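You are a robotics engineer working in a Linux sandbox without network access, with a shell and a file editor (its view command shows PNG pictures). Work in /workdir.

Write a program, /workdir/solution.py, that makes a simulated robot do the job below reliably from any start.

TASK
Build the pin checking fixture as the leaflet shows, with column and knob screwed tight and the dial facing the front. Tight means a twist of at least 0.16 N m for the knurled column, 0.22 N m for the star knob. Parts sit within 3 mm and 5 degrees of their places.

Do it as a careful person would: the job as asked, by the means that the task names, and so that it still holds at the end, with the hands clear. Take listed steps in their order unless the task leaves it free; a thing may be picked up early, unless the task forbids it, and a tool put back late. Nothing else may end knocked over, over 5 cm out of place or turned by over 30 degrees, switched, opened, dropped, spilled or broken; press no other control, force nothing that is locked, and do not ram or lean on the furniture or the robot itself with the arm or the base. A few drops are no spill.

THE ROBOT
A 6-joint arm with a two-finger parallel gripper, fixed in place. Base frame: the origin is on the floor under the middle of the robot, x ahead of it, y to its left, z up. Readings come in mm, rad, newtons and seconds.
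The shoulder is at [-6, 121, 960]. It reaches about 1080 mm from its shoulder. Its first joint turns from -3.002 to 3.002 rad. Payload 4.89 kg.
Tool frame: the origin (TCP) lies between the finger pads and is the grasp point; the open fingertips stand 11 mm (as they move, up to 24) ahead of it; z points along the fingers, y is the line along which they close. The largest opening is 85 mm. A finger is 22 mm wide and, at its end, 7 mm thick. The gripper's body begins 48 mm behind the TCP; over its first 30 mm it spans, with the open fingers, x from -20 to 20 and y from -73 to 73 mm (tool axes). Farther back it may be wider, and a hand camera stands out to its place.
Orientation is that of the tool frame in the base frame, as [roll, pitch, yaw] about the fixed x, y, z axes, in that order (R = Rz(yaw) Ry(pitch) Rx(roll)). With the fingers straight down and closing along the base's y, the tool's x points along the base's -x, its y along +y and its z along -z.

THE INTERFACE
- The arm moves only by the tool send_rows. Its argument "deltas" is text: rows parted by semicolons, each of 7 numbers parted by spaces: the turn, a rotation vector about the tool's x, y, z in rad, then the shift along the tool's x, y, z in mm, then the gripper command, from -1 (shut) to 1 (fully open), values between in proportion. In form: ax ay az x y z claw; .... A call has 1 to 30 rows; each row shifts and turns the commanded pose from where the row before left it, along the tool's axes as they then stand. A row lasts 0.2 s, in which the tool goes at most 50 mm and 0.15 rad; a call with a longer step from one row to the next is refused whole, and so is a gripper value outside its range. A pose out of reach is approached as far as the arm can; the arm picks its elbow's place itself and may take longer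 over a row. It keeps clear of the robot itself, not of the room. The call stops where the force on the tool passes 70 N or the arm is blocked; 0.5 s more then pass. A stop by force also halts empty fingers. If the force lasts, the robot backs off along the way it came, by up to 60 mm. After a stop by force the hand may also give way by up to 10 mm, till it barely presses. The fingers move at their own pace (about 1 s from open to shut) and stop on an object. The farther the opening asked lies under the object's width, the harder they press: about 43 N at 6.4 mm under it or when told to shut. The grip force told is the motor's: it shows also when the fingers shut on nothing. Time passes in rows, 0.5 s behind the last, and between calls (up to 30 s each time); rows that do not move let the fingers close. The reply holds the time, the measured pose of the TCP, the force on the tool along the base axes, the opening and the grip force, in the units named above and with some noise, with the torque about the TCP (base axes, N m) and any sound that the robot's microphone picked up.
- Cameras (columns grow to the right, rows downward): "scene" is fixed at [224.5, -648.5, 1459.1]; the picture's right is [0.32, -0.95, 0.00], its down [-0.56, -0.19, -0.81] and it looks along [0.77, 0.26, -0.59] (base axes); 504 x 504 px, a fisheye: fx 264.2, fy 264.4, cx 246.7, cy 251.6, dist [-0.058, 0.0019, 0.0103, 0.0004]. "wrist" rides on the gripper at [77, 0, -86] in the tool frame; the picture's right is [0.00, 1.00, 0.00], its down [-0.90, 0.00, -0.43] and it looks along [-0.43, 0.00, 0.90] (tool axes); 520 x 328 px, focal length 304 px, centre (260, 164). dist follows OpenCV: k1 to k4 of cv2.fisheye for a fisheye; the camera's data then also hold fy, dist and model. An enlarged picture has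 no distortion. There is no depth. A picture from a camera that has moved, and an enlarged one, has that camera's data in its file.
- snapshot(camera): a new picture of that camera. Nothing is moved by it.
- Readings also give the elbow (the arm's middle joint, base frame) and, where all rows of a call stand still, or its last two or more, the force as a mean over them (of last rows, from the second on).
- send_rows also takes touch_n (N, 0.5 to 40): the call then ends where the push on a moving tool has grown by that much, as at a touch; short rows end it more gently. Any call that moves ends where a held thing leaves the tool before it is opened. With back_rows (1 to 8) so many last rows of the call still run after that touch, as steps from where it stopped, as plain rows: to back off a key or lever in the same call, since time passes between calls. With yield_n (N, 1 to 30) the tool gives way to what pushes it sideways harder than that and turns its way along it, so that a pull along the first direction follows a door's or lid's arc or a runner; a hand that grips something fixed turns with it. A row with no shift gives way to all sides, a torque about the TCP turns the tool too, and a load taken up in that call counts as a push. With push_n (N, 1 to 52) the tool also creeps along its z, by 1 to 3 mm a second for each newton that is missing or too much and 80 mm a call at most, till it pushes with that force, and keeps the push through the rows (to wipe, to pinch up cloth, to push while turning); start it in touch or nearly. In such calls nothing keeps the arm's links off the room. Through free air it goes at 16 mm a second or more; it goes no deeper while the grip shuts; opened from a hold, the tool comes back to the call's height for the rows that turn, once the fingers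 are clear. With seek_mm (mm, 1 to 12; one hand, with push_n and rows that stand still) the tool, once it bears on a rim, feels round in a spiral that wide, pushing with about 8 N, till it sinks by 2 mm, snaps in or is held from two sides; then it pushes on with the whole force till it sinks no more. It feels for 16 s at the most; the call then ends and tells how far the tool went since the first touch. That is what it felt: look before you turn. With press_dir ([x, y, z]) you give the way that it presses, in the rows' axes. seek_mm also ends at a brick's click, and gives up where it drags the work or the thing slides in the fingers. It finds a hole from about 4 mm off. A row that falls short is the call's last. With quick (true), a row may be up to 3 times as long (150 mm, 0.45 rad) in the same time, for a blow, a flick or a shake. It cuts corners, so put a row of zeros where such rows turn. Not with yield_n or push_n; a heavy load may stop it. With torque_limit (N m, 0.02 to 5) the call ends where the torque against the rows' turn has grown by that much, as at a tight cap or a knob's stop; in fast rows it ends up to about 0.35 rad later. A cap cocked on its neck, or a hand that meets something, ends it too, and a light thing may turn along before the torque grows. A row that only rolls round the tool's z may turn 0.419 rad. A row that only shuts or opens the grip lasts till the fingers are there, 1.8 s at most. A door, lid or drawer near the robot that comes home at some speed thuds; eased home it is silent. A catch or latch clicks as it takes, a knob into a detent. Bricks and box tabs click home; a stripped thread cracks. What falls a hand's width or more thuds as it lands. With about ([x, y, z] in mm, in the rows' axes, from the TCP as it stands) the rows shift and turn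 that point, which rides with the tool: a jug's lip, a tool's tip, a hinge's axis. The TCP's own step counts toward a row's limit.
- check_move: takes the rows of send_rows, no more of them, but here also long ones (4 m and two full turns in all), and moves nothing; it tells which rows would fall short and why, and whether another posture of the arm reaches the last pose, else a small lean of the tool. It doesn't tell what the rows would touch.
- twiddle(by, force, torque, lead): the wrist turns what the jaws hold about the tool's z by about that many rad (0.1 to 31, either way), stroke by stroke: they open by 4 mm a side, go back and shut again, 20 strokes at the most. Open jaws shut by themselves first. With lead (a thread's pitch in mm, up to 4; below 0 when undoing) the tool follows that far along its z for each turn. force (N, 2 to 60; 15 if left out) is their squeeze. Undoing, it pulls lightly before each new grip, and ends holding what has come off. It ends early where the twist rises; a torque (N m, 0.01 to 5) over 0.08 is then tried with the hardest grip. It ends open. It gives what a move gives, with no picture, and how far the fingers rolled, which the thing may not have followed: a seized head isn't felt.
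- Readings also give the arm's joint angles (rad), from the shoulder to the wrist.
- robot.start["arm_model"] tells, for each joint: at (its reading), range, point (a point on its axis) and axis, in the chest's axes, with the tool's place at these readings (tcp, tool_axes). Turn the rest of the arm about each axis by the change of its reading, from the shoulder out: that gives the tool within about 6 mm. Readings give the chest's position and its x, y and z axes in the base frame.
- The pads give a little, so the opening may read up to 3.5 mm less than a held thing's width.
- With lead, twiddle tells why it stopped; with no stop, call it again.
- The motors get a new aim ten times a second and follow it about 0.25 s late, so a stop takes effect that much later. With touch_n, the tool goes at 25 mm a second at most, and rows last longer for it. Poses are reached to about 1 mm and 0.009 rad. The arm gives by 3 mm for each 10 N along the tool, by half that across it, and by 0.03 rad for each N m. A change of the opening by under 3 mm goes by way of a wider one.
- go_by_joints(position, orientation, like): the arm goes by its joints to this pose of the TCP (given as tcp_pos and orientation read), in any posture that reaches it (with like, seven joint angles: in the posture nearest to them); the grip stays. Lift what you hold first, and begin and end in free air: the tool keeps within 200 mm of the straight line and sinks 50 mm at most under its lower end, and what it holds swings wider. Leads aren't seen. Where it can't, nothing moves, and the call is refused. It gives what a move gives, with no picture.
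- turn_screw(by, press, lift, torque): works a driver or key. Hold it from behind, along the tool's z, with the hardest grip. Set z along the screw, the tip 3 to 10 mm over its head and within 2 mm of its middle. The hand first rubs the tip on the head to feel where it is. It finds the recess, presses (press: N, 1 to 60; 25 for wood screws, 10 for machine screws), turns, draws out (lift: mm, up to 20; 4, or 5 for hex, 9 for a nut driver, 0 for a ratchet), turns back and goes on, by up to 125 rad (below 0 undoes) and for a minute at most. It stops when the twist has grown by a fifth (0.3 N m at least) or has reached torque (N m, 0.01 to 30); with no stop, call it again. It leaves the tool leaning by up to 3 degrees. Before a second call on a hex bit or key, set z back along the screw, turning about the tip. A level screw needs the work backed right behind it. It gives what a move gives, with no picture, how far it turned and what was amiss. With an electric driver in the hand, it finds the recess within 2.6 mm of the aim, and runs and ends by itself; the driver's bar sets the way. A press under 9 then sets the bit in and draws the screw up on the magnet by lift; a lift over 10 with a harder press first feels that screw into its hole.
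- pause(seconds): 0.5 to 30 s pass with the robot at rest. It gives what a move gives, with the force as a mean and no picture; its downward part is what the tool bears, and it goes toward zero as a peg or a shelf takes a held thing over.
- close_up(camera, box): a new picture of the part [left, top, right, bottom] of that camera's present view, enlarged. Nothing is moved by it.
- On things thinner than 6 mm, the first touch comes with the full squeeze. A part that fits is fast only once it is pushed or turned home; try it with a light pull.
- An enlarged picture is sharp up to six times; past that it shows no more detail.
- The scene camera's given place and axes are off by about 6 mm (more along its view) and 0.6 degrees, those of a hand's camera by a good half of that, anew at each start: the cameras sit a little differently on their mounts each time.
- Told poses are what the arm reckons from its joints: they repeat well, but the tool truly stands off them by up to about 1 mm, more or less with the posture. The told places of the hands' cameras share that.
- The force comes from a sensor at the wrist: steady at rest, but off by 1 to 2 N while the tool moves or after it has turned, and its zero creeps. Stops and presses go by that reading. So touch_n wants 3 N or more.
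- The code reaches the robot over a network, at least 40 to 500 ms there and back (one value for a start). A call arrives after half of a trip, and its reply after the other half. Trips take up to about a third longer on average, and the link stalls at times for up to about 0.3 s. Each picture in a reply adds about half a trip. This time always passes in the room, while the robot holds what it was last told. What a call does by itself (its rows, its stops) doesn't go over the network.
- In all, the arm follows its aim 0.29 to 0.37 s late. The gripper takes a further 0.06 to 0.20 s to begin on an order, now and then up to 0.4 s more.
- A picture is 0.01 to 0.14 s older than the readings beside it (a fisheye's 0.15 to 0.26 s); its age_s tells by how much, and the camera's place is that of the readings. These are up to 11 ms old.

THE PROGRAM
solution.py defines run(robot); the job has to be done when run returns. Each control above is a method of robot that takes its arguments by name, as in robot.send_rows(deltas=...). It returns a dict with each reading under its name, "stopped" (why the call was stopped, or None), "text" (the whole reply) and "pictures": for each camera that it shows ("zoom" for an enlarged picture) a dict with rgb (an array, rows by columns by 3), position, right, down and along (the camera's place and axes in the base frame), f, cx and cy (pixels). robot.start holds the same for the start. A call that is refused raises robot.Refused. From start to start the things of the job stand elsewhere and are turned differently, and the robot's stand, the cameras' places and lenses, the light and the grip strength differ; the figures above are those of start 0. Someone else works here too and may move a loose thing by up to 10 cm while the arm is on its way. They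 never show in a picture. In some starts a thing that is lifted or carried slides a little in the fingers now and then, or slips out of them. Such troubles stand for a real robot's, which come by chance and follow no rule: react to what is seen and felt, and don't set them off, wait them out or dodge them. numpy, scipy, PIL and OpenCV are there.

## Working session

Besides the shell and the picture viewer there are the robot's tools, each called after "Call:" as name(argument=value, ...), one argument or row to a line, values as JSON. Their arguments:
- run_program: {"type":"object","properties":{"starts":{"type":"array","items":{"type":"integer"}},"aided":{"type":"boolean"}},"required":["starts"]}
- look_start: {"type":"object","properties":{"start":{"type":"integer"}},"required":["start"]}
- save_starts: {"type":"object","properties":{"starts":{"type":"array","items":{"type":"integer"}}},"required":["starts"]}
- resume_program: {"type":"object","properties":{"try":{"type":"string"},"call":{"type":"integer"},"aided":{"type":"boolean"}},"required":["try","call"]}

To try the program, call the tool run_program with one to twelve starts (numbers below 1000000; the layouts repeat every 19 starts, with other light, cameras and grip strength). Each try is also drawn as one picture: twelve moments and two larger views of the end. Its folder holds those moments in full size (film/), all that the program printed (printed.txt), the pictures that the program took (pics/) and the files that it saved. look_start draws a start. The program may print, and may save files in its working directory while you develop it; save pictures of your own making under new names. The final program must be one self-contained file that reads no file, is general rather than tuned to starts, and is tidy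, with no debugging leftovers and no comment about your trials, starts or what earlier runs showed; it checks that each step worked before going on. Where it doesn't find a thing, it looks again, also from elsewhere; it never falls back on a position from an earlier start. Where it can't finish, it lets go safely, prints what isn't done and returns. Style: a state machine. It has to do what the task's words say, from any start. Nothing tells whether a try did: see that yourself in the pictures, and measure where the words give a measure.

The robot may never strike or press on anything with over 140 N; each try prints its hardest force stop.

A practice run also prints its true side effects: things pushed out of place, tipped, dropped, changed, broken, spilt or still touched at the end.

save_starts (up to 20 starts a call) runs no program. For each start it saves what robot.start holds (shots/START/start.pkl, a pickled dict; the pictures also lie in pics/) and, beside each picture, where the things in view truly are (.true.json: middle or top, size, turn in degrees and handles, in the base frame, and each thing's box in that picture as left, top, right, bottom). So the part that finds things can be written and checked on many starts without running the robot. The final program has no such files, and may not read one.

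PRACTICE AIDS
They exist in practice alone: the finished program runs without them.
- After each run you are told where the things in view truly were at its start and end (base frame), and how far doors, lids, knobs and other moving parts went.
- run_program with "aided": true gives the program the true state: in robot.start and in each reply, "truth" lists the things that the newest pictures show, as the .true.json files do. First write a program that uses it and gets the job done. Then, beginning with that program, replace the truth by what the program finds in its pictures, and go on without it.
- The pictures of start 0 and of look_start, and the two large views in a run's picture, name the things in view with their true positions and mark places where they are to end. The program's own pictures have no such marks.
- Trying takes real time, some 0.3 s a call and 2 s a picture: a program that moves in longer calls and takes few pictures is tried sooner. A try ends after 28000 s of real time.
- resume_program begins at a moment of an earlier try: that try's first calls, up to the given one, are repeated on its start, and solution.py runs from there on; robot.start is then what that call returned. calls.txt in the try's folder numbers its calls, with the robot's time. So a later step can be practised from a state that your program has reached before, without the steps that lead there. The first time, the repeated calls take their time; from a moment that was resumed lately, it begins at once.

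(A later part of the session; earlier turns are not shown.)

```bash
cd /workdir && cat src/c_vision.py src/d_world.py
```

```text
# ---------------------------------------------------------------- seeing

class Camera:
    """What has been learnt of the wrist camera: how it truly sits on its mount, and how it shows the bench."""

    def __init__(self, picture, tool):
        self.correction = np.eye(4)
        self.bench_tint = None
        self.plain = View(self, picture)
        self.mount = inverse(tool) @ self.plain.told

    def box_round(self, points, tool):
        """The part of the plain picture, in the same proportions, that holds the points."""
        local = apply(inverse(tool @ self.mount @ self.correction), points)
        pixels = self.plain.centre + self.plain.focal * local[:, :2] / np.maximum(local[:, 2:], 1)
        size = self.plain.size
        low, high = np.clip(pixels.min(0), 0, size), np.clip(pixels.max(0), 0, size)
        half = size / 2 * np.clip(((high - low + 24) / size).max(), 0.2, 1)
        middle = np.clip((low + high) / 2, half, size - half)
        return [*(middle - half).tolist(), *(middle + half).tolist()]

    def learn_tint(self, views):
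        """The bench's tint is the commonest one among bright, warm pixels."""
        tints = np.vstack([view.tints[::4, ::4].reshape(-1, 3) for view in views])
        tints = tints[(tints[:, 1] > 0.1) & (tints[:, 1] < 0.34) & (tints[:, 2] > 4.5), :2]
        centre = np.median(tints, axis=0)
        for reach in (0.06, 0.04, 0.03):
            centre = tints[np.linalg.norm(tints - centre, axis=1) < reach].mean(0)
        self.bench_tint = centre


PAINTS = {   # from log red/green, log green/blue and log brightness, each less the bench's
    'bare': lambda a, b, v: (abs(a) < 0.045) & (b > -0.06) & (b < 0.085) & (v > -0.6),
    'slate': lambda a, b, v: (a < -0.115) & (a > -0.32) & (b > -0.36) & (v > -1.3),
    'wood': lambda a, b, v: (a > 0.06) & (b > 0.05) & (b < 0.62) & (a < b + 0.15),
    'white': lambda a, b, v: (b < -0.08) & (a > -0.14) & (v > -0.05),
    'steel': lambda a, b, v: (b < -0.05) & (a > -0.14) & (b > -0.3),
    'yellow': lambda a, b, v: b > 0.42 + np.maximum(a - 0.15, 0),
    'red': lambda a, b, v: (a > 0.25) & (a > b + 0.2),
    'blue': lambda a, b, v: (b < -0.38) & (a < -0.2),
    'dark': lambda a, b, v: (v < -0.75) & (abs(a + 0.06) < 0.16) & (abs(b + 0.13) < 0.2),
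}


class View:
    """A picture of the wrist camera. `hand` lists the gripper's bodies as they stood when it was taken."""

    def __init__(self, camera, picture):
        self.camera, self.hand = camera, []
        self.image = cv2.GaussianBlur(picture['rgb'].astype(np.float32), (0, 0), 0.7)
        self.size = np.array(self.image.shape[1::-1])
        self.focal = picture['f']
        self.centre = np.array([picture['cx'], picture['cy']]) - 0.5
        self.told = shift(*picture['position'])
        axes = np.c_[picture['right'], picture['down'], picture['along']]
        self.told[:3, :3] = Rotation.from_matrix(axes).as_matrix()

    @property
    def pose(self):
        return self.told @ self.camera.correction

    @property
    def eye(self):
        return self.pose[:3, 3]

    def tints(self):
        smooth = cv2.GaussianBlur(self.image, (0, 0), 0.8) + 8
        red, green, blue = np.log(smooth).transpose(2, 0, 1)
        return np.dstack([red - green, green - blue, np.log(smooth.mean(2))])

    def paints(self):
        a, b = (self.tints[..., :2] - self.camera.bench_tint).transpose(2, 0, 1)
        brightness = self.tints[..., 2]
        bench = (abs(a) < 0.03) & (abs(b) < 0.04)
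        level = np.percentile(brightness[bench], 60) if bench.mean() > 0.03 else np.percentile(brightness, 90)
        return {name: test(a, b, brightness - level) for name, test in PAINTS.items()}

    def project(self, points):
        local = apply(inverse(self.pose), points)
        return self.centre + self.focal * local[..., :2] / np.maximum(local[..., 2:], 1)

    def at_height(self, pixels, height):
        """Where the pixels' rays meet a level plane."""
        slopes = (np.asarray(pixels, float) - self.centre) / self.focal
        rays = np.concatenate([slopes, np.ones_like(slopes[..., :1])], -1) @ self.pose[:3, :3].T
        return self.eye + rays * (height - self.eye[2]) / np.minimum(rays[..., 2:], -1e-3)

    def shows(self, pixels, border=3):
        return ((pixels > border) & (pixels < self.size - 1 - border)).all(-1)

    def painted(self, paint, pixels):
        columns, rows = np.clip(np.round(pixels), 0, self.size - 1).astype(int).T
        return self.paints[paint][rows, columns]

    def hides(self, points, bodies):
        """Which points lie behind the hand or behind one of the bodies."""
        hidden = np.zeros(len(points), bool)
        for margin, group in ((0.6, self.hand), (0.2, bodies)):
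            for shape, pose in group:
                local = inverse(pose)
                hidden |= shape.covers(apply(local, points), apply(local, self.eye), margin)
        return hidden

    def silhouette(self, pieces, pose):
        mask = np.zeros(self.image.shape[:2], np.uint8)
        for piece in pieces:
            corners = cv2.convexHull(np.clip(self.project(apply(pose, piece)), -9999, 9999).astype(np.float32))
            cv2.fillConvexPoly(mask, np.round(corners * 8).astype(np.int32), 1, shift=3)
        return mask.view(bool)


def pace(corners, pixels, step):
    """Points every few pixels along a closed line, with the line's normals in the picture."""
    sides = np.roll(pixels, -1, 0) - pixels
    lengths = np.maximum(np.hypot(*sides.T), 1e-6)
    marks = np.r_[0, np.cumsum(lengths)]
    places = np.arange(step / 2, marks[-1], max(step, marks[-1] / 2000))
    i = np.searchsorted(marks, places) - 1
    share = ((places - marks[i]) / lengths[i])[:, None]
    return corners[i] + share * (np.roll(corners, -1, 0) - corners)[i], sides[i, ::-1] * [1, -1] / lengths[i, None]


def outline(pieces, pose, view, step):
    """Points on the outline of a union of pieces, with outward normals in the picture."""
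    hulls = []
    for piece in pieces:
        corners = apply(pose, piece)
        pixels = view.project(corners)
        order = cv2.convexHull(pixels.astype(np.float32), returnPoints=False)[:, 0]
        hulls.append((corners[order], pixels[order]))
    found = []
    for k, hull in enumerate(hulls):
        points, normals = pace(*hull, step)
        beside = view.project(points) + normals
        free = np.ones(len(points), bool)
        for _, pixels in hulls[:k] + hulls[k + 1:]:
            outward = (np.roll(pixels, -1, 0) - pixels)[:, ::-1] * [1, -1]
            free &= (beside @ outward.T > (pixels * outward).sum(1)).any(1)
        found.append((points[free], normals[free]))
    return [np.vstack(column) for column in zip(*found)]


class Edges:
    """The edges that a body should show in a view, and the picture's contrast across each of them."""

    def __init__(self, view, body, others, reach):
        shape, pose = body
        self.scale = view.focal / norm(apply(pose, shape.middle) - view.eye)
        self.reach = float(np.clip(math.ceil(reach * self.scale), 3, 90))
        step = np.clip(shape.radius * self.scale / 25, 2, 6)
        found = [outline(group, pose, view, step) for group in shape.groups]
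        for points, normal in shape.loops:
            corners = apply(pose, points)
            if angle_between(view.eye - corners.mean(0), pose[:3, :3] @ normal) < 70 * DEGREE:
                points, normals = pace(corners, view.project(corners), step)
                open_to_view = ~shape.covers(apply(inverse(pose), points), apply(inverse(pose), view.eye), -0.1)
                found.append((points[open_to_view], normals[open_to_view]))
        points, normals = (np.vstack(column) for column in zip(*found))
        seen = view.shows(view.project(points))
        seen[seen] = ~view.hides(points[seen], others)
        self.view, self.share_seen = view, seen.mean() if len(seen) else 0.0
        self.points, self.normals = points[seen], normals[seen]
        self.offsets = np.arange(-self.reach, self.reach + 0.1, 0.5)

    def contrast(self):
        offsets = np.arange(-self.reach - 1, self.reach + 1.1, 0.5)
        lines = self.view.project(self.points)[:, None] + offsets[:, None] * self.normals[:, None]
        tangents = self.normals[:, None, ::-1] * [1, -1]
        colours = sum(cv2.remap(self.view.image, (lines + k * tangents).astype(np.float32), None, cv2.INTER_LINEAR,
                                borderMode=cv2.BORDER_REPLICATE) for k in (-1.2, 0, 1.2)) / 3
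        return np.linalg.norm(colours[:, 4:] - colours[:, :-4], axis=2) / 2

    def peaks(self):
        """The strength, from 0 to 1, of each crest of the contrast; 0 beside the crests."""
        c = self.contrast
        crest = np.pad((c[:, 1:-1] >= c[:, 2:]) & (c[:, 1:-1] > c[:, :-2]), ((0, 0), (1, 1)))
        return crest * np.clip((c - 2) / (c + 3), 0, 1)

    def nearest(self):
        """For each point, the offset in pixels of its likeliest edge, and that edge's strength."""
        k = (self.peaks * np.exp(-(self.offsets / self.reach) ** 2)).argmax(1).clip(1, len(self.offsets) - 2)
        rows = np.arange(len(k))
        before, peak, after = (self.contrast[rows, k + i] for i in (-1, 0, 1))
        vertex = 0.25 * (before - after) / np.minimum(before - 2 * peak + after, -1e-3)
        return self.offsets[k] + vertex.clip(-0.5, 0.5), self.peaks[rows, k]

    def slopes(self, frame):
        """Pixels across each edge for small shifts along, and turns about, the axes of a frame."""
        camera = self.view.pose
        local = apply(inverse(camera), self.points)
        pull = np.c_[self.normals, -(self.normals * local[:, :2]).sum(1) / local[:, 2]] * self.view.focal / local[:, 2:]
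        pull = pull @ camera[:3, :3].T @ frame[:3, :3]
        return np.c_[pull, np.cross(apply(inverse(frame), self.points), pull)]


def edges_of(bodies, views, others, reach):
    edges = [Edges(view, body, list(others) + [b for b in bodies if b is not body], reach)
             for view in views for body in bodies
             if view.shows(view.project(apply(body[1], body[0].middle)), -body[0].radius * view.focal / 150)]
    return [e for e in edges if len(e.points) > 4]


def robust_step(slopes, edges, spread, so_far):
    """The change of the unknowns that best brings the edges onto those of the picture."""
    offsets, strength = (np.concatenate(column) for column in zip(*(e.nearest() for e in edges)))
    step = np.zeros(len(spread))
    for tolerance in (2, 1.3, 0.9, 0.7):
        weights = strength / (1 + ((slopes @ step - offsets) / tolerance) ** 2) / 8
        stiffness = slopes.T @ (slopes * weights[:, None]) + np.diag(spread ** -2.0)
        step = np.linalg.solve(stiffness, slopes.T @ (weights * offsets) - so_far / spread ** 2)
    return step


def best_jump(slopes, edges, spread):
    """The change, out of a grid over the spread, that brings most edges near an edge of the picture."""
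    reach = np.abs(slopes).mean(0) * spread
    counts = np.ceil(reach / 0.7) * (reach > 0.3)
    while np.prod(2 * counts + 1) > 3000:
        counts[counts.argmax()] -= 1
    jumps = np.stack(np.meshgrid(*(np.linspace(-s, s, int(2 * n + 1)) * (n > 0) for s, n in zip(spread, counts))), -1)
    jumps = jumps.reshape(-1, len(spread))
    blur = max(1.0, (reach / np.maximum(counts, 1)).max())
    score, first = np.zeros(len(jumps)), 0
    for e in edges:
        size = 2 * round(blur) + 1
        strength = cv2.blur(cv2.dilate(e.peaks.astype(np.float32), np.ones((1, size))), (size, 1))
        places = np.round((jumps @ slopes[first:first + len(strength)].T + e.reach) * 2).astype(int)
        score += strength[np.arange(len(strength)), places.clip(0, len(e.offsets) - 1)].sum(1)
        first += len(strength)
    return jumps[(score * (1 - 0.02 * ((jumps / spread) ** 2).sum(1))).argmax()]


@dataclass
class Match:
    pose: np.ndarray
    support: float = 0.0    # the share of its visible edges that the pictures bear out
    seen: float = 0.0       # the largest share of its edges that any of the pictures could show


def support(bodies, views, others):
    edges = edges_of(bodies, views, others, 0)
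    if not edges:
        return 0.0, 0.0
    hits = [(abs(offset) < max(1.3, 0.35 * e.scale)) * np.minimum(strength / 0.4, 1)
            for e in edges for offset, strength in [e.nearest()]]
    return float(np.concatenate(hits).mean()), max(e.share_seen for e in edges)


def match(shape, pose, views, others, spread, frame=None, riders=()):
    """Fits a shape to the edges in the views. `spread` bounds the search: shifts along and turns about the axes
    of `frame` (level axes at the shape's middle, if none is given). `riders` are bodies that move with it."""
    frame = shift(*apply(pose, shape.middle)) if frame is None else frame
    spread = np.maximum(np.array(spread, float), 1e-5)
    lever = np.r_[np.ones(3), np.full(3, shape.radius)]
    change = np.zeros(6)

    def moved():
        motion = frame @ shift(*change[:3]) @ turn(*change[3:]) @ inverse(frame)
        return [(s, motion @ p) for s, p in [(shape, pose), *riders]]

    for share in (1, 0.35, 0, 0, 0):
        edges = edges_of(moved(), views, others, max(norm(spread * lever) * share, 0.6))
        if not edges:
            return Match(pose)
        slopes = np.vstack([e.slopes(frame) for e in edges])
        change += best_jump(slopes, edges, spread * share) if share else robust_step(slopes, edges, spread, change)
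    return Match(moved()[0][1], *support(moved(), views, others))


def level(distance, degrees=0.0, height=0.0):
    """The spread of a thing that stays level."""
    return distance, distance, height, 0, 0, degrees * DEGREE


def calibrate(camera, thing, views, others):
    """Finds how the camera truly sits, and with it the thing's pose, from views of it from all round."""
    spread = np.array([3, 3, 0.05, 0.001, 0.001, 0.05] + [3] * 3 + [0.006] * 3)
    change, pose, correction = np.zeros(12), thing.pose, camera.correction
    for reach in (9, 6, 4, 2.5, 1.5, 1, 0, 0):
        edges = edges_of([thing.body], views, others, reach)
        slopes = np.vstack([np.c_[e.slopes(thing.pose), -e.slopes(e.view.pose)] for e in edges])
        change += robust_step(slopes, edges, spread, change)
        thing.pose = pose @ shift(*change[:3]) @ turn(*change[3:6])
        camera.correction = correction @ shift(*change[6:9]) @ turn(*change[9:])
    return support([thing.body], views, others)[0]


def paint_share(kind, pose, views, others):
    """The share of a kind's outline that has its paint just inside."""
    inside = []
    for view in views:
        points, normals = outline(kind.painted or kind.shape.pieces, pose, view, 3)
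        pixels = view.project(points) - normals * max(2.5, 1.5 * view.focal / norm(pose[:3, 3] - view.eye))
        seen = view.shows(pixels)
        seen[seen] = ~view.hides(points[seen], others)
        inside += list(view.painted(kind.paint, pixels[seen]))
    return float(np.mean(inside)) if inside else 0.0


def blobs(view, paint, others):
    """Masks of the patches of a paint. Steel and black patches count only where no known body explains them."""
    mask = view.paints[paint].copy()
    if paint in ('steel', 'dark', 'white'):
        for shape, pose in view.hand:
            mask &= ~cv2.dilate(view.silhouette(shape.pieces, pose).view(np.uint8), np.ones((7, 7))).view(bool)
    if paint == 'steel':
        for shape, pose in others:
            mask &= ~cv2.dilate(view.silhouette(shape.pieces, pose).view(np.uint8), np.ones((7, 7))).view(bool)
    mask = cv2.morphologyEx(mask.view(np.uint8), cv2.MORPH_OPEN, np.ones((2, 2)))
    mask = cv2.morphologyEx(mask, cv2.MORPH_CLOSE, np.ones((9, 9) if paint == 'steel' else (3, 3)))
    for contour in cv2.findContours(mask, cv2.RETR_EXTERNAL, cv2.CHAIN_APPROX_SIMPLE)[0]:
        if cv2.contourArea(contour) > 25:
            yield cv2.drawContours(np.zeros_like(mask), [contour], 0, 1, -1).view(bool)


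def guesses(kind, rest, height, view, blob):
    """The poses of a kind, resting at a height, that best cover a blob; with how well each does."""
    pieces = kind.painted or kind.shape.pieces
    corners = apply(rest, np.vstack(pieces))
    middle = (corners.min(0) + corners.max(0)) / 2
    target = np.argwhere(blob).mean(0)[::-1]
    standing = abs(rest[2, 2]) > 0.99
    count = 1 if standing and kind.sides == 0 else 36 // (kind.sides if standing else 1)
    area, found = blob.sum(), []
    for k in range(count):
        attitude = turn(z=k * 10 * DEGREE)
        pose = shift(*view.at_height(target, height + middle[2])) @ attitude @ shift(*-middle) @ rest
        mask = view.silhouette(pieces, pose)
        covered = np.count_nonzero(mask)
        if not 0.2 < area / max(covered, 1) < 3:
            if k > 1 and not found:
                break
            continue
        overlap = np.count_nonzero(mask & blob) / np.count_nonzero(mask | blob)
        whole = view.silhouette(kind.shape.pieces, pose) if kind.painted else mask
        found.append((overlap - 2 * view.paints['bare'][whole].mean() * bool(kind.painted), overlap, pose))
    return [(overlap, pose) for _, overlap, pose in sorted(found, key=lambda f: -f[0])[:4] if overlap > 0.25]


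# ---------------------------------------------------------------- what lies where

class World:
    """The things on the bench, and how they are found in pictures."""

    def __init__(self):
        def thing(name, kind, seat=None):
            return Thing(name, KINDS[kind], seat)

        self.base, self.block, self.cradle, self.leaflet = (thing(n, n) for n in ('base', 'block', 'cradle', 'leaflet'))
        self.parts = [
            thing('left vee block', 'vee', shift(-17, -38, 18)),
            thing('right vee block', 'vee', shift(17, -38, 18)),
            thing('end stop', 'stop', shift(-33, -38, 11.5)),
            thing('reference pin', 'pin', shift(0, -38, 45.3) @ turn(y=QUARTER)),
            thing('knurled column', 'column', shift(0, 20, 24)),
            thing('guide rod', 'rod', shift(0, 52, 8)),
            thing('height sleeve', 'sleeve', shift(0, 20, 54)),
            thing('gauge arm', 'arm', shift(0, 6.8, 74)),
            thing('thick washer', 'washer', shift(0, 20, 88)),
            thing('star knob', 'knob', shift(0, 20, 97)),
            thing('brass bush', 'bush', shift(0, -38, 76)),
            thing('dial gauge', 'dial', shift(0, -38, 129.5)),
        ]
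        self.named = {part.name: part for part in self.parts}
        for name, host in (('gauge arm', 'guide rod'), ('brass bush', 'gauge arm'), ('dial gauge', 'brass bush')):
            self.named[name].host = self.named[host]
        self.things = [self.base, self.block, self.cradle, self.leaflet] + self.parts
        for name, holder, place in (('guide rod', self.block, shift(-80, 0, 6)),
                                    ('reference pin', self.cradle, shift(z=23.4) @ turn(y=QUARTER))):
            self.named[name].carrier, self.named[name].place = holder, place
        self.grid = np.stack(np.meshgrid(np.arange(200, 1200, 5.0), np.arange(-500, 900, 5.0), [BENCH],
                                         indexing='ij'), -1)[:, :, 0]
        self.bare = np.zeros(self.grid.shape[:2], bool)
        self.on_bench, self.clutter = np.ones_like(self.bare), np.zeros_like(self.bare)
        self.border = None

    def bodies(self, *without):
        return [thing.body for thing in self.things if thing.pose is not None and thing not in without]

    def map_bench(self, views):
        """Notes where the views show bare bench; the bench's border is drawn round that."""
        for view in views:
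            pixels = view.project(self.grid)
            seen = view.shows(pixels)
            self.bare[seen] |= view.painted('bare', pixels[seen])
        solid = cv2.morphologyEx(self.bare.view(np.uint8), cv2.MORPH_OPEN, np.ones((7, 7)))
        _, labels, stats, _ = cv2.connectedComponentsWithStats(solid)
        top = labels == 1 + stats[1:, cv2.CC_STAT_AREA].argmax()
        self.border = cv2.convexHull(self.grid[top][:, :2].astype(np.float32))

    def inside_border(self, point):
        """How far a point lies inside the bench's border."""
        return cv2.pointPolygonTest(self.border, (float(point[0]), float(point[1])), True)

    def gap(self, points, enough, without):
        """The least distance of the points from the known things, or `enough` if it is more than that."""
        low, high = points.min(0), points.max(0)
        gap = enough
        for shape, pose in self.bodies(*without):
            middle = apply(pose, shape.middle)
            if norm(middle - np.clip(middle, low, high)) < shape.radius + enough:
                gap = min(gap, shape.gap(apply(inverse(pose), points), enough))
        return gap

    def cells(self, points):
        places = np.round((points[:, :2] - self.grid[0, 0, :2]) / 5).astype(int)
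        return tuple(np.clip(places, 0, np.array(self.bare.shape) - 1).T)

    def footprints(self, bodies):
        mask = np.zeros(self.bare.shape, np.uint8)
        for shape, pose in bodies:
            cv2.fillConvexPoly(mask, cv2.convexHull(np.c_[self.cells(apply(pose, shape.points))[::-1]].astype(np.int32)), 1)
        return mask

    def mark_clutter(self):
        """Notes the patches of the bench that are neither bare nor beside a known thing."""
        top = np.zeros(self.bare.shape, np.uint8)
        cv2.fillConvexPoly(top, np.c_[self.cells(self.border[:, 0])[::-1]].astype(np.int32), 1)
        self.on_bench = top.view(bool)
        explained = cv2.dilate(self.footprints(self.bodies()), np.ones((5, 5))).view(bool)
        rest = self.on_bench & ~self.bare & ~explained
        self.clutter = cv2.morphologyEx(rest.view(np.uint8), cv2.MORPH_OPEN, np.ones((4, 4))).view(bool)

    def risk(self, points):
        """A cost for points that hang low over clutter, whose height isn't known."""
        heights = points[self.clutter[self.cells(points)], 2]
        return 6 * max(0.0, 1 - (heights.min() - BENCH) / 130) if len(heights) else 0.0

    def free_spots(self, part):
        """A few roomy places on the bench, within easy reach and not where the part is."""
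        free = self.on_bench & ~self.clutter & ~self.footprints(self.bodies()).view(bool)
        room = 5 * cv2.distanceTransform(free.view(np.uint8), cv2.DIST_L2, 5)
        radius = np.hypot(self.grid[..., 0] - SHOULDER[0], self.grid[..., 1])
        score = np.minimum(room, 130) - np.maximum(abs(radius - 570) - 90, 0) / 2
        score[room < part.kind.shape.radius + 15] = -math.inf
        spots = []
        while len(spots) < 3 and score.max() > -math.inf:
            spots.append(self.grid[np.unravel_index(score.argmax(), score.shape)])
            score[np.linalg.norm(self.grid - spots[-1], axis=2) < 70] = -math.inf
        return spots

    def share_hidden(self, thing, eye):
        points = apply(thing.pose, thing.kind.shape.cloud[::9])
        hidden = np.zeros(len(points), bool)
        for shape, pose in self.bodies(thing):
            hidden |= shape.covers(apply(inverse(pose), points), apply(inverse(pose), eye), 0)
        return hidden.mean()

    def riders(self, thing):
        return [part for part in self.parts if part.carrier is thing]

    def fit(self, thing, views, spread, pose=None, frame=None):
        """Fits a thing, with all that rides on it, to the views: near a pose, or near where it is thought to be."""
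        pose = thing.pose if pose is None else pose
        riders = self.riders(thing)
        return match(thing.kind.shape, pose, views, self.bodies(thing, *riders), spread, frame,
                     [(rider.kind.shape, pose @ rider.place) for rider in riders])

    def heights_near(self, point, thing):
        """The heights of the flat tops near a point on which the thing could rest."""
        heights = {BENCH}
        for shape, pose in self.bodies(thing, self.leaflet) if thing.kind.grips else ():
            if shape.radius > 50 and shape.distance(apply(inverse(pose), [point]))[0] < 30:
                heights |= {round(apply(pose, piece)[:, 2].max()) for piece in shape.groups[0]}
        return heights

    def could_rest(self, thing, pose):
        """Whether the thing would be borne there, without lying inside another."""
        cloud = apply(pose, thing.kind.shape.cloud)
        foot = np.r_[apply(pose, thing.kind.shape.middle)[:2], cloud[:, 2].min()]
        borne = foot[2] < BENCH + 3 and self.inside_border(foot) > -10
        for shape, other in self.bodies(thing, *self.riders(thing)):
            local = inverse(other)
            if (shape.distance(apply(local, cloud)) < -4).mean() > 0.08:
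                return False
            borne |= shape.distance(apply(local, [foot]))[0] < 3
        return borne

    def judge(self, thing, pose, views, spread):
        """Fits the thing near a pose; the match's support is lessened where the paint is wrong."""
        others = self.bodies(thing)
        found = self.fit(thing, views, spread, pose)
        if found.support > 0.4:
            enough = 0.25 if thing.kind.paint == 'steel' else 0.55
            found.support *= min(1.0, paint_share(thing.kind, found.pose, views, others) / enough)
        return found

    def candidates(self, thing, views, rests):
        """Poses that the thing's paint suggests in the views, the likeliest first."""
        found = []
        others = self.bodies(thing)
        taken = [t.middle for t in self.things if t is not thing and t.pose is not None
                 and t.kind.paint == thing.kind.paint]
        for view in views:
            for blob in blobs(view, thing.kind.paint, others):
                pixel = np.argwhere(blob).mean(0)[::-1]
                spot = view.at_height(pixel, BENCH + 10)
                if self.inside_border(spot) < -40 or any(
                        norm(view.project(middle) - pixel) < 6 * view.focal / norm(spot - view.eye) for middle in taken):
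                    continue
                for rest, height in itertools.product(rests, self.heights_near(spot, thing)):
                    found += [g for g in guesses(thing.kind, rest, height, view, blob)]
        return [pose for _, pose in sorted(found, key=lambda f: -f[0])]

    def search(self, thing, views, rests):
        """Looks for a thing anywhere in the views, and notes its pose if it is there."""
        shape, best, tried = thing.kind.shape, Match(None), []
        spread = level(4 + shape.radius / 7, 9)
        for pose in self.candidates(thing, views, rests):
            marks = apply(pose, [shape.low, shape.high])
            if any(abs(marks - old).max() < 4 for old in tried):
                continue
            tried.append(marks)
            found = self.judge(thing, pose, views, spread)
            if found.support > best.support and found.seen > 0.35 and self.could_rest(thing, found.pose):
                best = found
            if best.support > 0.9 or len(tried) >= 24:
                break
        if best.support > 0.6:
            thing.pose = best.pose
        return best

    def search_each(self, thing, views):
        """Like search, but by single views: for use while the views don't agree yet."""
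        found = max((self.search(thing, [view], thing.kind.rests[:1]) for view in views),
                    key=lambda f: f.support * f.seen)
        thing.pose = found.pose if found.support > 0.5 else None

    def find_leaflet(self, views):
        pass

    def find_all(self, views):
        for thing in sorted(self.things, key=lambda t: (t.kind.paint == 'steel', -t.kind.shape.radius)):
            if thing.place is None and thing is not self.leaflet:
                self.search(thing, views, thing.kind.rests[:1])
        self.mark_clutter()

    def refresh(self, view, wanted):
        wanted = wanted.carrier or wanted
        found = self.judge(wanted, wanted.pose, [view], level(7, 8))
        wanted.pose = found.pose if found.support > 0.55 else None
        if wanted.pose is None:
            self.search(wanted, [view], wanted.kind.rests)
```

```bash
cd /workdir && cat src/e_arm.py src/f_plan.py
```

```text
# ---------------------------------------------------------------- the arm

SHOULDER = np.array([60.0, 0.0, 960.0])
UPPER_ARM, FOREARM, WRIST_OFFSET, WRIST_LINK, HAND_LENGTH = 425.0, 392.0, 134.0, 100.0, 242.0
OPEN = 85


def bearing_of(point):
    return math.atan2(point[1] - SHOULDER[1], point[0] - SHOULDER[0])


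class Trouble(Exception):
    """A step didn't go as planned."""


class Posture:
    """How the arm stands, with its elbow up, for a pose of the tool."""

    def __init__(self, pose):
        self.pose = pose
        pointing = pose[:3, 2]
        self.wrist = pose[:3, 3] - HAND_LENGTH * pointing
        x, y, _ = self.wrist - SHOULDER
        self.swing = math.atan2(y, x) - math.asin(min(1.0, WRIST_OFFSET / math.hypot(x, y)))
        self.outward = np.array([math.cos(self.swing), math.sin(self.swing), 0])
        self.sideways = np.array([-math.sin(self.swing), math.cos(self.swing), 0])
        along_link = self.sideways @ pose[:3, :2]
        self.roll = math.atan2(along_link[0], along_link[1])
        link = pose[:3, :2] @ [-math.cos(self.roll), math.sin(self.roll)]
        self.knuckle = self.wrist - WRIST_LINK * link
        out, up = (self.knuckle - SHOULDER) @ self.outward, self.knuckle[2] - SHOULDER[2]
        self.span = max(math.hypot(out, up), 1.0)
        cosine = (UPPER_ARM ** 2 + self.span ** 2 - FOREARM ** 2) / (2 * UPPER_ARM * self.span)
        self.shoulder_angle = math.atan2(out, up) - math.acos(np.clip(cosine, -1, 1))

    @property
    def slack(self):
        """About how many mm the tool is inside what the arm reaches without coming near the robot's body."""
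        farthest_back = np.interp(self.swing, [0.1, 0.25], [-0.62, -0.3])
        return min(806 - self.span, self.span - 153, (self.shoulder_angle - farthest_back) * 300)

    @property
    def reachable(self):
        return self.slack > 0 and abs(self.roll) < 2.98

    @property
    def links(self):
        """Centres of balls, 60 mm in radius, that hold the wrist and the forearm."""
        elbow = SHOULDER + UPPER_ARM * (math.sin(self.shoulder_angle) * self.outward + math.cos(self.shoulder_angle) * UP)
        forearm = np.linspace(self.knuckle - WRIST_OFFSET * self.sideways, elbow, 6)
        return np.vstack([self.wrist, self.wrist + 50 * self.pose[:3, 2], self.knuckle, forearm])

    @property
    def polar(self):
        """The TCP's bearing, radius and height, the tool's lean outward and sideways, and its roll."""
        x, y, _ = self.pose[:3, 3] - SHOULDER
        bearing = math.atan2(y, x)
        lean = (turn(z=-bearing) @ self.pose)[:2, 2]
        return np.array([bearing, math.hypot(x, y), self.pose[2, 3], *lean, self.roll])

    @classmethod
    def at(cls, polar):
        bearing, radius, height, outward, sideways, roll = polar
        lean = math.hypot(outward, sideways)
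        tip = np.array([sideways, -outward]) * math.asin(lean) / max(lean, 1e-9)
        pose = shift(*SHOULDER[:2]) @ turn(z=bearing) @ shift(radius, 0, height) @ turn(*tip) @ DOWN
        return cls(pose @ turn(z=roll - cls(pose).roll))


def steps_between(start, end, length, angle=0.13):
    """Poses along the straight way from start to end, at most a length and an angle apart."""
    way, vector = end[:3, 3] - start[:3, 3], turn_vector(inverse(start) @ end)
    count = max(1, math.ceil(norm(way) / length), math.ceil(norm(vector) / angle))
    return [shift(*way * k / count) @ start @ turn(*vector * k / count) for k in range(1, count + 1)]


class Arm:
    """The robot's controls, by poses in the base frame, and its newest readings."""

    def __init__(self, robot):
        self.robot = robot
        self.opening = OPEN
        self.note(robot.start)

    def note(self, reply):
        self.reply = reply
        self.pose = shift(*reply['tcp_pos'])
        self.pose[:3, :3] = Rotation.from_euler('xyz', reply['orientation']).as_matrix()
        self.width = reply['width']
        return reply

    @property
    def height(self):
        return self.pose[2, 3]

    def follow(self, poses, rests=1, **options):
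        """Goes through the poses, a row for each, and returns why it was stopped, if it was.
        The arm lands most truly after a row of about 3 mm, so a longer last row is split."""
        *poses, goal = poses
        before = poses[-1] if poses else self.pose
        if norm(goal[:3, 3] - before[:3, 3]) > 6:
            poses.append(steps_between(before, goal, 3.5)[-2])
        poses += [goal] * (1 + rests)
        for first in range(0, len(poses), 30):
            chain = [poses[first - 1] if first else self.pose] + poses[first:first + 30]
            steps = [inverse(a) @ b for a, b in zip(chain, chain[1:])]
            rows = [[*turn_vector(step), *step[:3, 3], 2 * self.opening / OPEN - 1] for step in steps]
            self.note(self.robot.send_rows(deltas=';'.join(' '.join(f'{v:.5f}' for v in row) for row in rows), **options))
            if self.reply['stopped']:
                return self.reply['stopped']
        return None

    def glide(self, goal, step=20, **options):
        return self.follow(steps_between(self.pose, goal, step), **options)

    def miss(self, goal):
        """How far the tool is from a pose, in mm, with each degree counted as one more."""
        return norm(goal[:3, 3] - self.pose[:3, 3]) + norm(turn_vector(inverse(goal) @ self.pose)) / DEGREE

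    def set_opening(self, opening, rests=0):
        self.opening = float(np.clip(opening, 0, OPEN))
        self.follow([self.pose], rests)


# ---------------------------------------------------------------- planning

CRUISE = BENCH + 175    # on longer ways, the hand and its load stay above this


@dataclass
class Plan:
    """How a part is to be held and where it is to go."""
    hold: np.ndarray        # the tool's pose in the part's frame
    width: float
    opening: float          # of the fingers on the way in
    goal: np.ndarray        # the part's pose there: in the base's frame if it is to be fitted
    fitting: bool


@functools.lru_cache(maxsize=None)
def hand_cloud(width):
    return np.vstack([shape.cloud for shape in hand(width)])


@functools.lru_cache(maxsize=None)
def holds(kind):
    """All poses of the tool in a part's frame at which the pads bear on it; with the width and a cost of each."""
    found = []
    for rank, grip in enumerate(kind.grips):
        patch, reach = np.insert(grip.patch, 1, 0, axis=1), finger_reach(grip.width)
        usual = None
        for lean, slide, less in itertools.product(all_round(24), (0, -6, 6), (0, 3, 6, 9, 12, 15, 18, 22)):
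            tool = turn(y=lean) @ shift(slide, 0, grip.depth - less - reach)
            x, _, z = apply(inverse(tool), patch).T
            bearing = np.count_nonzero((abs(x) < 10) & (z < reach - 1) & (z > reach - 34))
            usual = usual or bearing
            if bearing >= 0.3 * usual:
                cost = 2 * rank + 5 * max(0.0, 1 - bearing / usual) + abs(slide) / 4 + less / 6
                found += [(frame @ tool, grip.width, cost) for frame in grip.frames]
    return [np.array(column) for column in zip(*found)]


def lean_of(tools):
    return np.arccos(np.clip(-tools[..., 2, 2], -1, 1))


def backed_off(tool, shape, pose):
    """The pose of the tool, drawn back along its z, at which the fingertips are well clear of a body."""
    nearest = apply(inverse(tool) @ pose, shape.points)[:, 2].min()
    return tool @ shift(z=min(-70.0, nearest - 55))


class Planner:
    """Chooses holds, places, viewpoints and ways that keep clear of all things on the bench."""

    def __init__(self, world, camera):
        self.world, self.camera = world, camera

    def crowding(self, tool, opening, without=(), load=None, least=0.5, wanted=6.0):
        """A cost that grows as the hand nears anything; infinite where it would touch, or can't get there."""
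        posture = Posture(tool)
        if not posture.reachable:
            return math.inf
        cloud = apply(tool, hand_cloud(round(opening)))
        if cloud[:, 2].min() < BENCH + 0.9 or posture.links[:, 2].min() < BENCH + 110:
            return math.inf
        if load:
            cloud = np.vstack([cloud, apply(tool @ load.place, load.kind.shape.cloud)])
            without = (*without, load)
        gap = min(self.world.gap(cloud, wanted, without), self.world.gap(posture.links, 60 + wanted, without) - 60)
        if gap < least:
            return math.inf
        return 10 * (1 - gap / wanted) ** 2 + self.world.risk(cloud) + 3 * max(0.0, 1 - posture.slack / 25)

    def way_in(self, part, pose, tool, width, openings, least):
        """The cost of bringing the hand round a part at a pose (or away from it), and the best opening for that."""
        shape = part.kind.shape
        cost = self.crowding(tool, width, [part], least=least)
        if cost == math.inf or shape.gap(apply(inverse(pose) @ tool, hand_cloud(round(width + 3))), 1) < 0.4:
            return math.inf, None
        back = backed_off(tool, shape, pose)
        choices = []
        for opening in openings:
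            way = [tool, tool @ shift(z=-15), tool @ shift(z=-35), back]
            choices.append((max(self.crowding(p, opening, [part], least=least) for p in way) + len(choices), opening))
            if choices[-1][0] < len(choices):
                break
        worst, opening = min(choices)
        return max(cost, worst), opening

    def plan(self, part, goals, lean, least):
        """The best way to bring a part to one of the (cost, pose) goals, with the hand leaning there by at most
        `lean` degrees: hold, width, opening and goal. `least` is the room that the hand needs where it picks."""
        tools, widths, costs = holds(part.kind)
        picking = lean_of(part.pose @ tools)
        placing = np.array([lean_of(pose @ tools) for _, pose in goals])
        priors = costs + 6 * picking + 6 * placing + np.array([cost for cost, _ in goals])[:, None]
        priors[(placing > lean * DEGREE) | (picking > 62 * DEGREE)] = math.inf
        picks, places, best, lowest = {}, {}, None, math.inf
        order = np.argsort(priors, axis=None)[:np.isfinite(priors).sum()]
        for g, k in zip(*np.unravel_index(order, priors.shape)):
            if priors[g, k] >= lowest - 0.5 or len(picks) + len(places) > 5000:
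                break
            if k not in picks:
                openings = [min(OPEN, widths[k] + more) for more in (16, 8)]
                picks[k] = self.way_in(part, part.pose, part.pose @ tools[k], widths[k], openings, least)
            if priors[g, k] + picks[k][0] >= lowest:
                continue
            goal = goals[g][1]
            key = (goal @ tools[k] * [100, 100, 100, 2]).round().astype(int).tobytes()
            if key not in places:
                places[key] = self.way_in(part, goal, goal @ tools[k], widths[k], [widths[k] + 7], 0.5)[0]
                if not Posture(shift(z=part.kind.entry + 25) @ goal @ tools[k]).reachable:
                    places[key] = math.inf
            rolls = sum(max(0.0, abs(Posture(pose @ tools[k]).roll) - 1.5) for pose in (part.pose, goal))
            total = priors[g, k] + picks[k][0] + places[key] + rolls
            if total < lowest:
                best, lowest = (tools[k], widths[k], picks[k][1], goal), total
        return best

    def seats(self, part):
        """The (cost, pose) goals at which a part may be fitted. The dial can be turned once it is in."""
        seat = self.world.base.pose @ part.seat
        if part.kind is KINDS['dial']:
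            return [(bool(angle) * 8 + abs(angle), seat @ turn(z=angle)) for angle in all_round(24)]
        twins = [turn(z=angle) for angle in all_round(part.kind.sides or 24)]
        if part.kind is KINDS['pin']:
            return [(0, shift(z=2.5) @ seat @ twin @ flip) for twin in twins for flip in (np.eye(4), DOWN)]
        return [(0, seat @ twin) for twin in twins]

    def plan_fitting(self, part):
        found = self.plan(part, self.seats(part), part.kind.lean, 2.0)
        return found and Plan(*found[:3], inverse(self.world.base.pose) @ found[3], True)

    def plan_moving(self, part):
        """A plan that sets a part down on a free spot: the usual way up if that can be done."""
        spots = self.world.free_spots(part)
        for rest in part.kind.rests:
            middle = apply(rest, part.kind.shape.middle) * [1, 1, 0]
            goals = [(k / 2, shift(*spot) @ turn(z=angle) @ shift(*-middle) @ rest)
                     for k, spot in enumerate(spots) for angle in all_round(8)]
            found = goals and self.plan(part, goals, 62, 0.5)
            if found:
                return Plan(*found, False)
        return None

    def vantage(self, thing, point, distance, azimuth, opening, load=None):
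        """A pose of the tool from which the camera sees a point from a distance, if it can along an azimuth."""
        aim = apply(self.camera.mount, [0, 0, distance])
        options = sorted((2 * abs(offset) + abs(tilt) / 10, offset, tilt)
                         for offset in all_round(12) for tilt in (0, 12, -12, 24, 36))
        best, lowest = None, math.inf
        for cost, offset, tilt in options:
            if cost >= lowest:
                break
            tool = shift(*point) @ turn(z=azimuth + offset) @ turn(y=-tilt * DEGREE) @ DOWN @ shift(*-aim)
            cost += self.crowding(tool, opening, load=load, least=10, wanted=25)
            if cost < lowest and thing and thing.pose is not None:
                cost += 6 * self.world.share_hidden(thing, (tool @ self.camera.mount)[:3, 3])
            if cost < lowest:
                best, lowest = tool, cost
        if best is None:
            raise Trouble('there is no place to look from')
        return best

    def route(self, start, goal, opening, load):
        """Poses that lead from start to goal, over the top of everything unless the way is short."""
        a, b = Posture(start).polar, Posture(goal).polar
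        hang = 30 if load is None else max(30, np.linalg.norm(apply(load.place, load.kind.shape.points), axis=1).max())
        short = norm(start[:3, 3] - goal[:3, 3]) < 130 or min(a[2], b[2]) > CRUISE + hang
        ways = [[a, b]] if short else []
        for more, radius in ((0, 1200), (0, 680), (70, 680), (140, 560)):
            tops = [np.r_[p[:2], max(p[2], CRUISE + hang + more), p[3:]] for p in (a, b)]
            inner = [np.r_[p[0], min(p[1], radius), p[2:]] for p in tops]
            ways.append([a, tops[0], inner[0], inner[1], tops[1], b])
        best, lowest = None, math.inf
        for way in ways:
            poses = self.along(way)
            cost = sum(min(50.0, self.crowding(pose, opening, load=load, wanted=15)) for pose in poses[:-1])
            if cost < lowest:
                best, lowest = poses, cost
            if cost < 8:
                break
        return [pose for pair in zip([start] + best[:-1], best[:-1] + [goal]) for pose in steps_between(*pair, 46, 0.145)]

    @staticmethod
    def within_reach(polar):
        """The pose at polar coordinates, drawn in or out to where the arm reaches."""
        polar = polar.copy()
        posture = Posture.at(polar)
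        while posture.slack < 5 and abs(polar[1] - 560) > 8:
            polar[1] += 8 * np.sign(560 - polar[1])
            posture = Posture.at(polar)
        return posture.pose

    def along(self, way):
        """Poses between the polar corners of a way."""
        poses = []
        for a, b in zip(way, way[1:]):
            bearing, radius, height, outward, sideways, roll = b - a
            length = norm([bearing * max(a[1], b[1]), radius, height])
            count = math.ceil(max(length / 40, norm([abs(roll) + abs(bearing), 1.4 * outward, 1.4 * sideways]) / 0.135))
            poses += [self.within_reach(polar) for polar in np.linspace(a, b, count + 1)[1:]]
        return poses or [Posture.at(way[-1]).pose]
```

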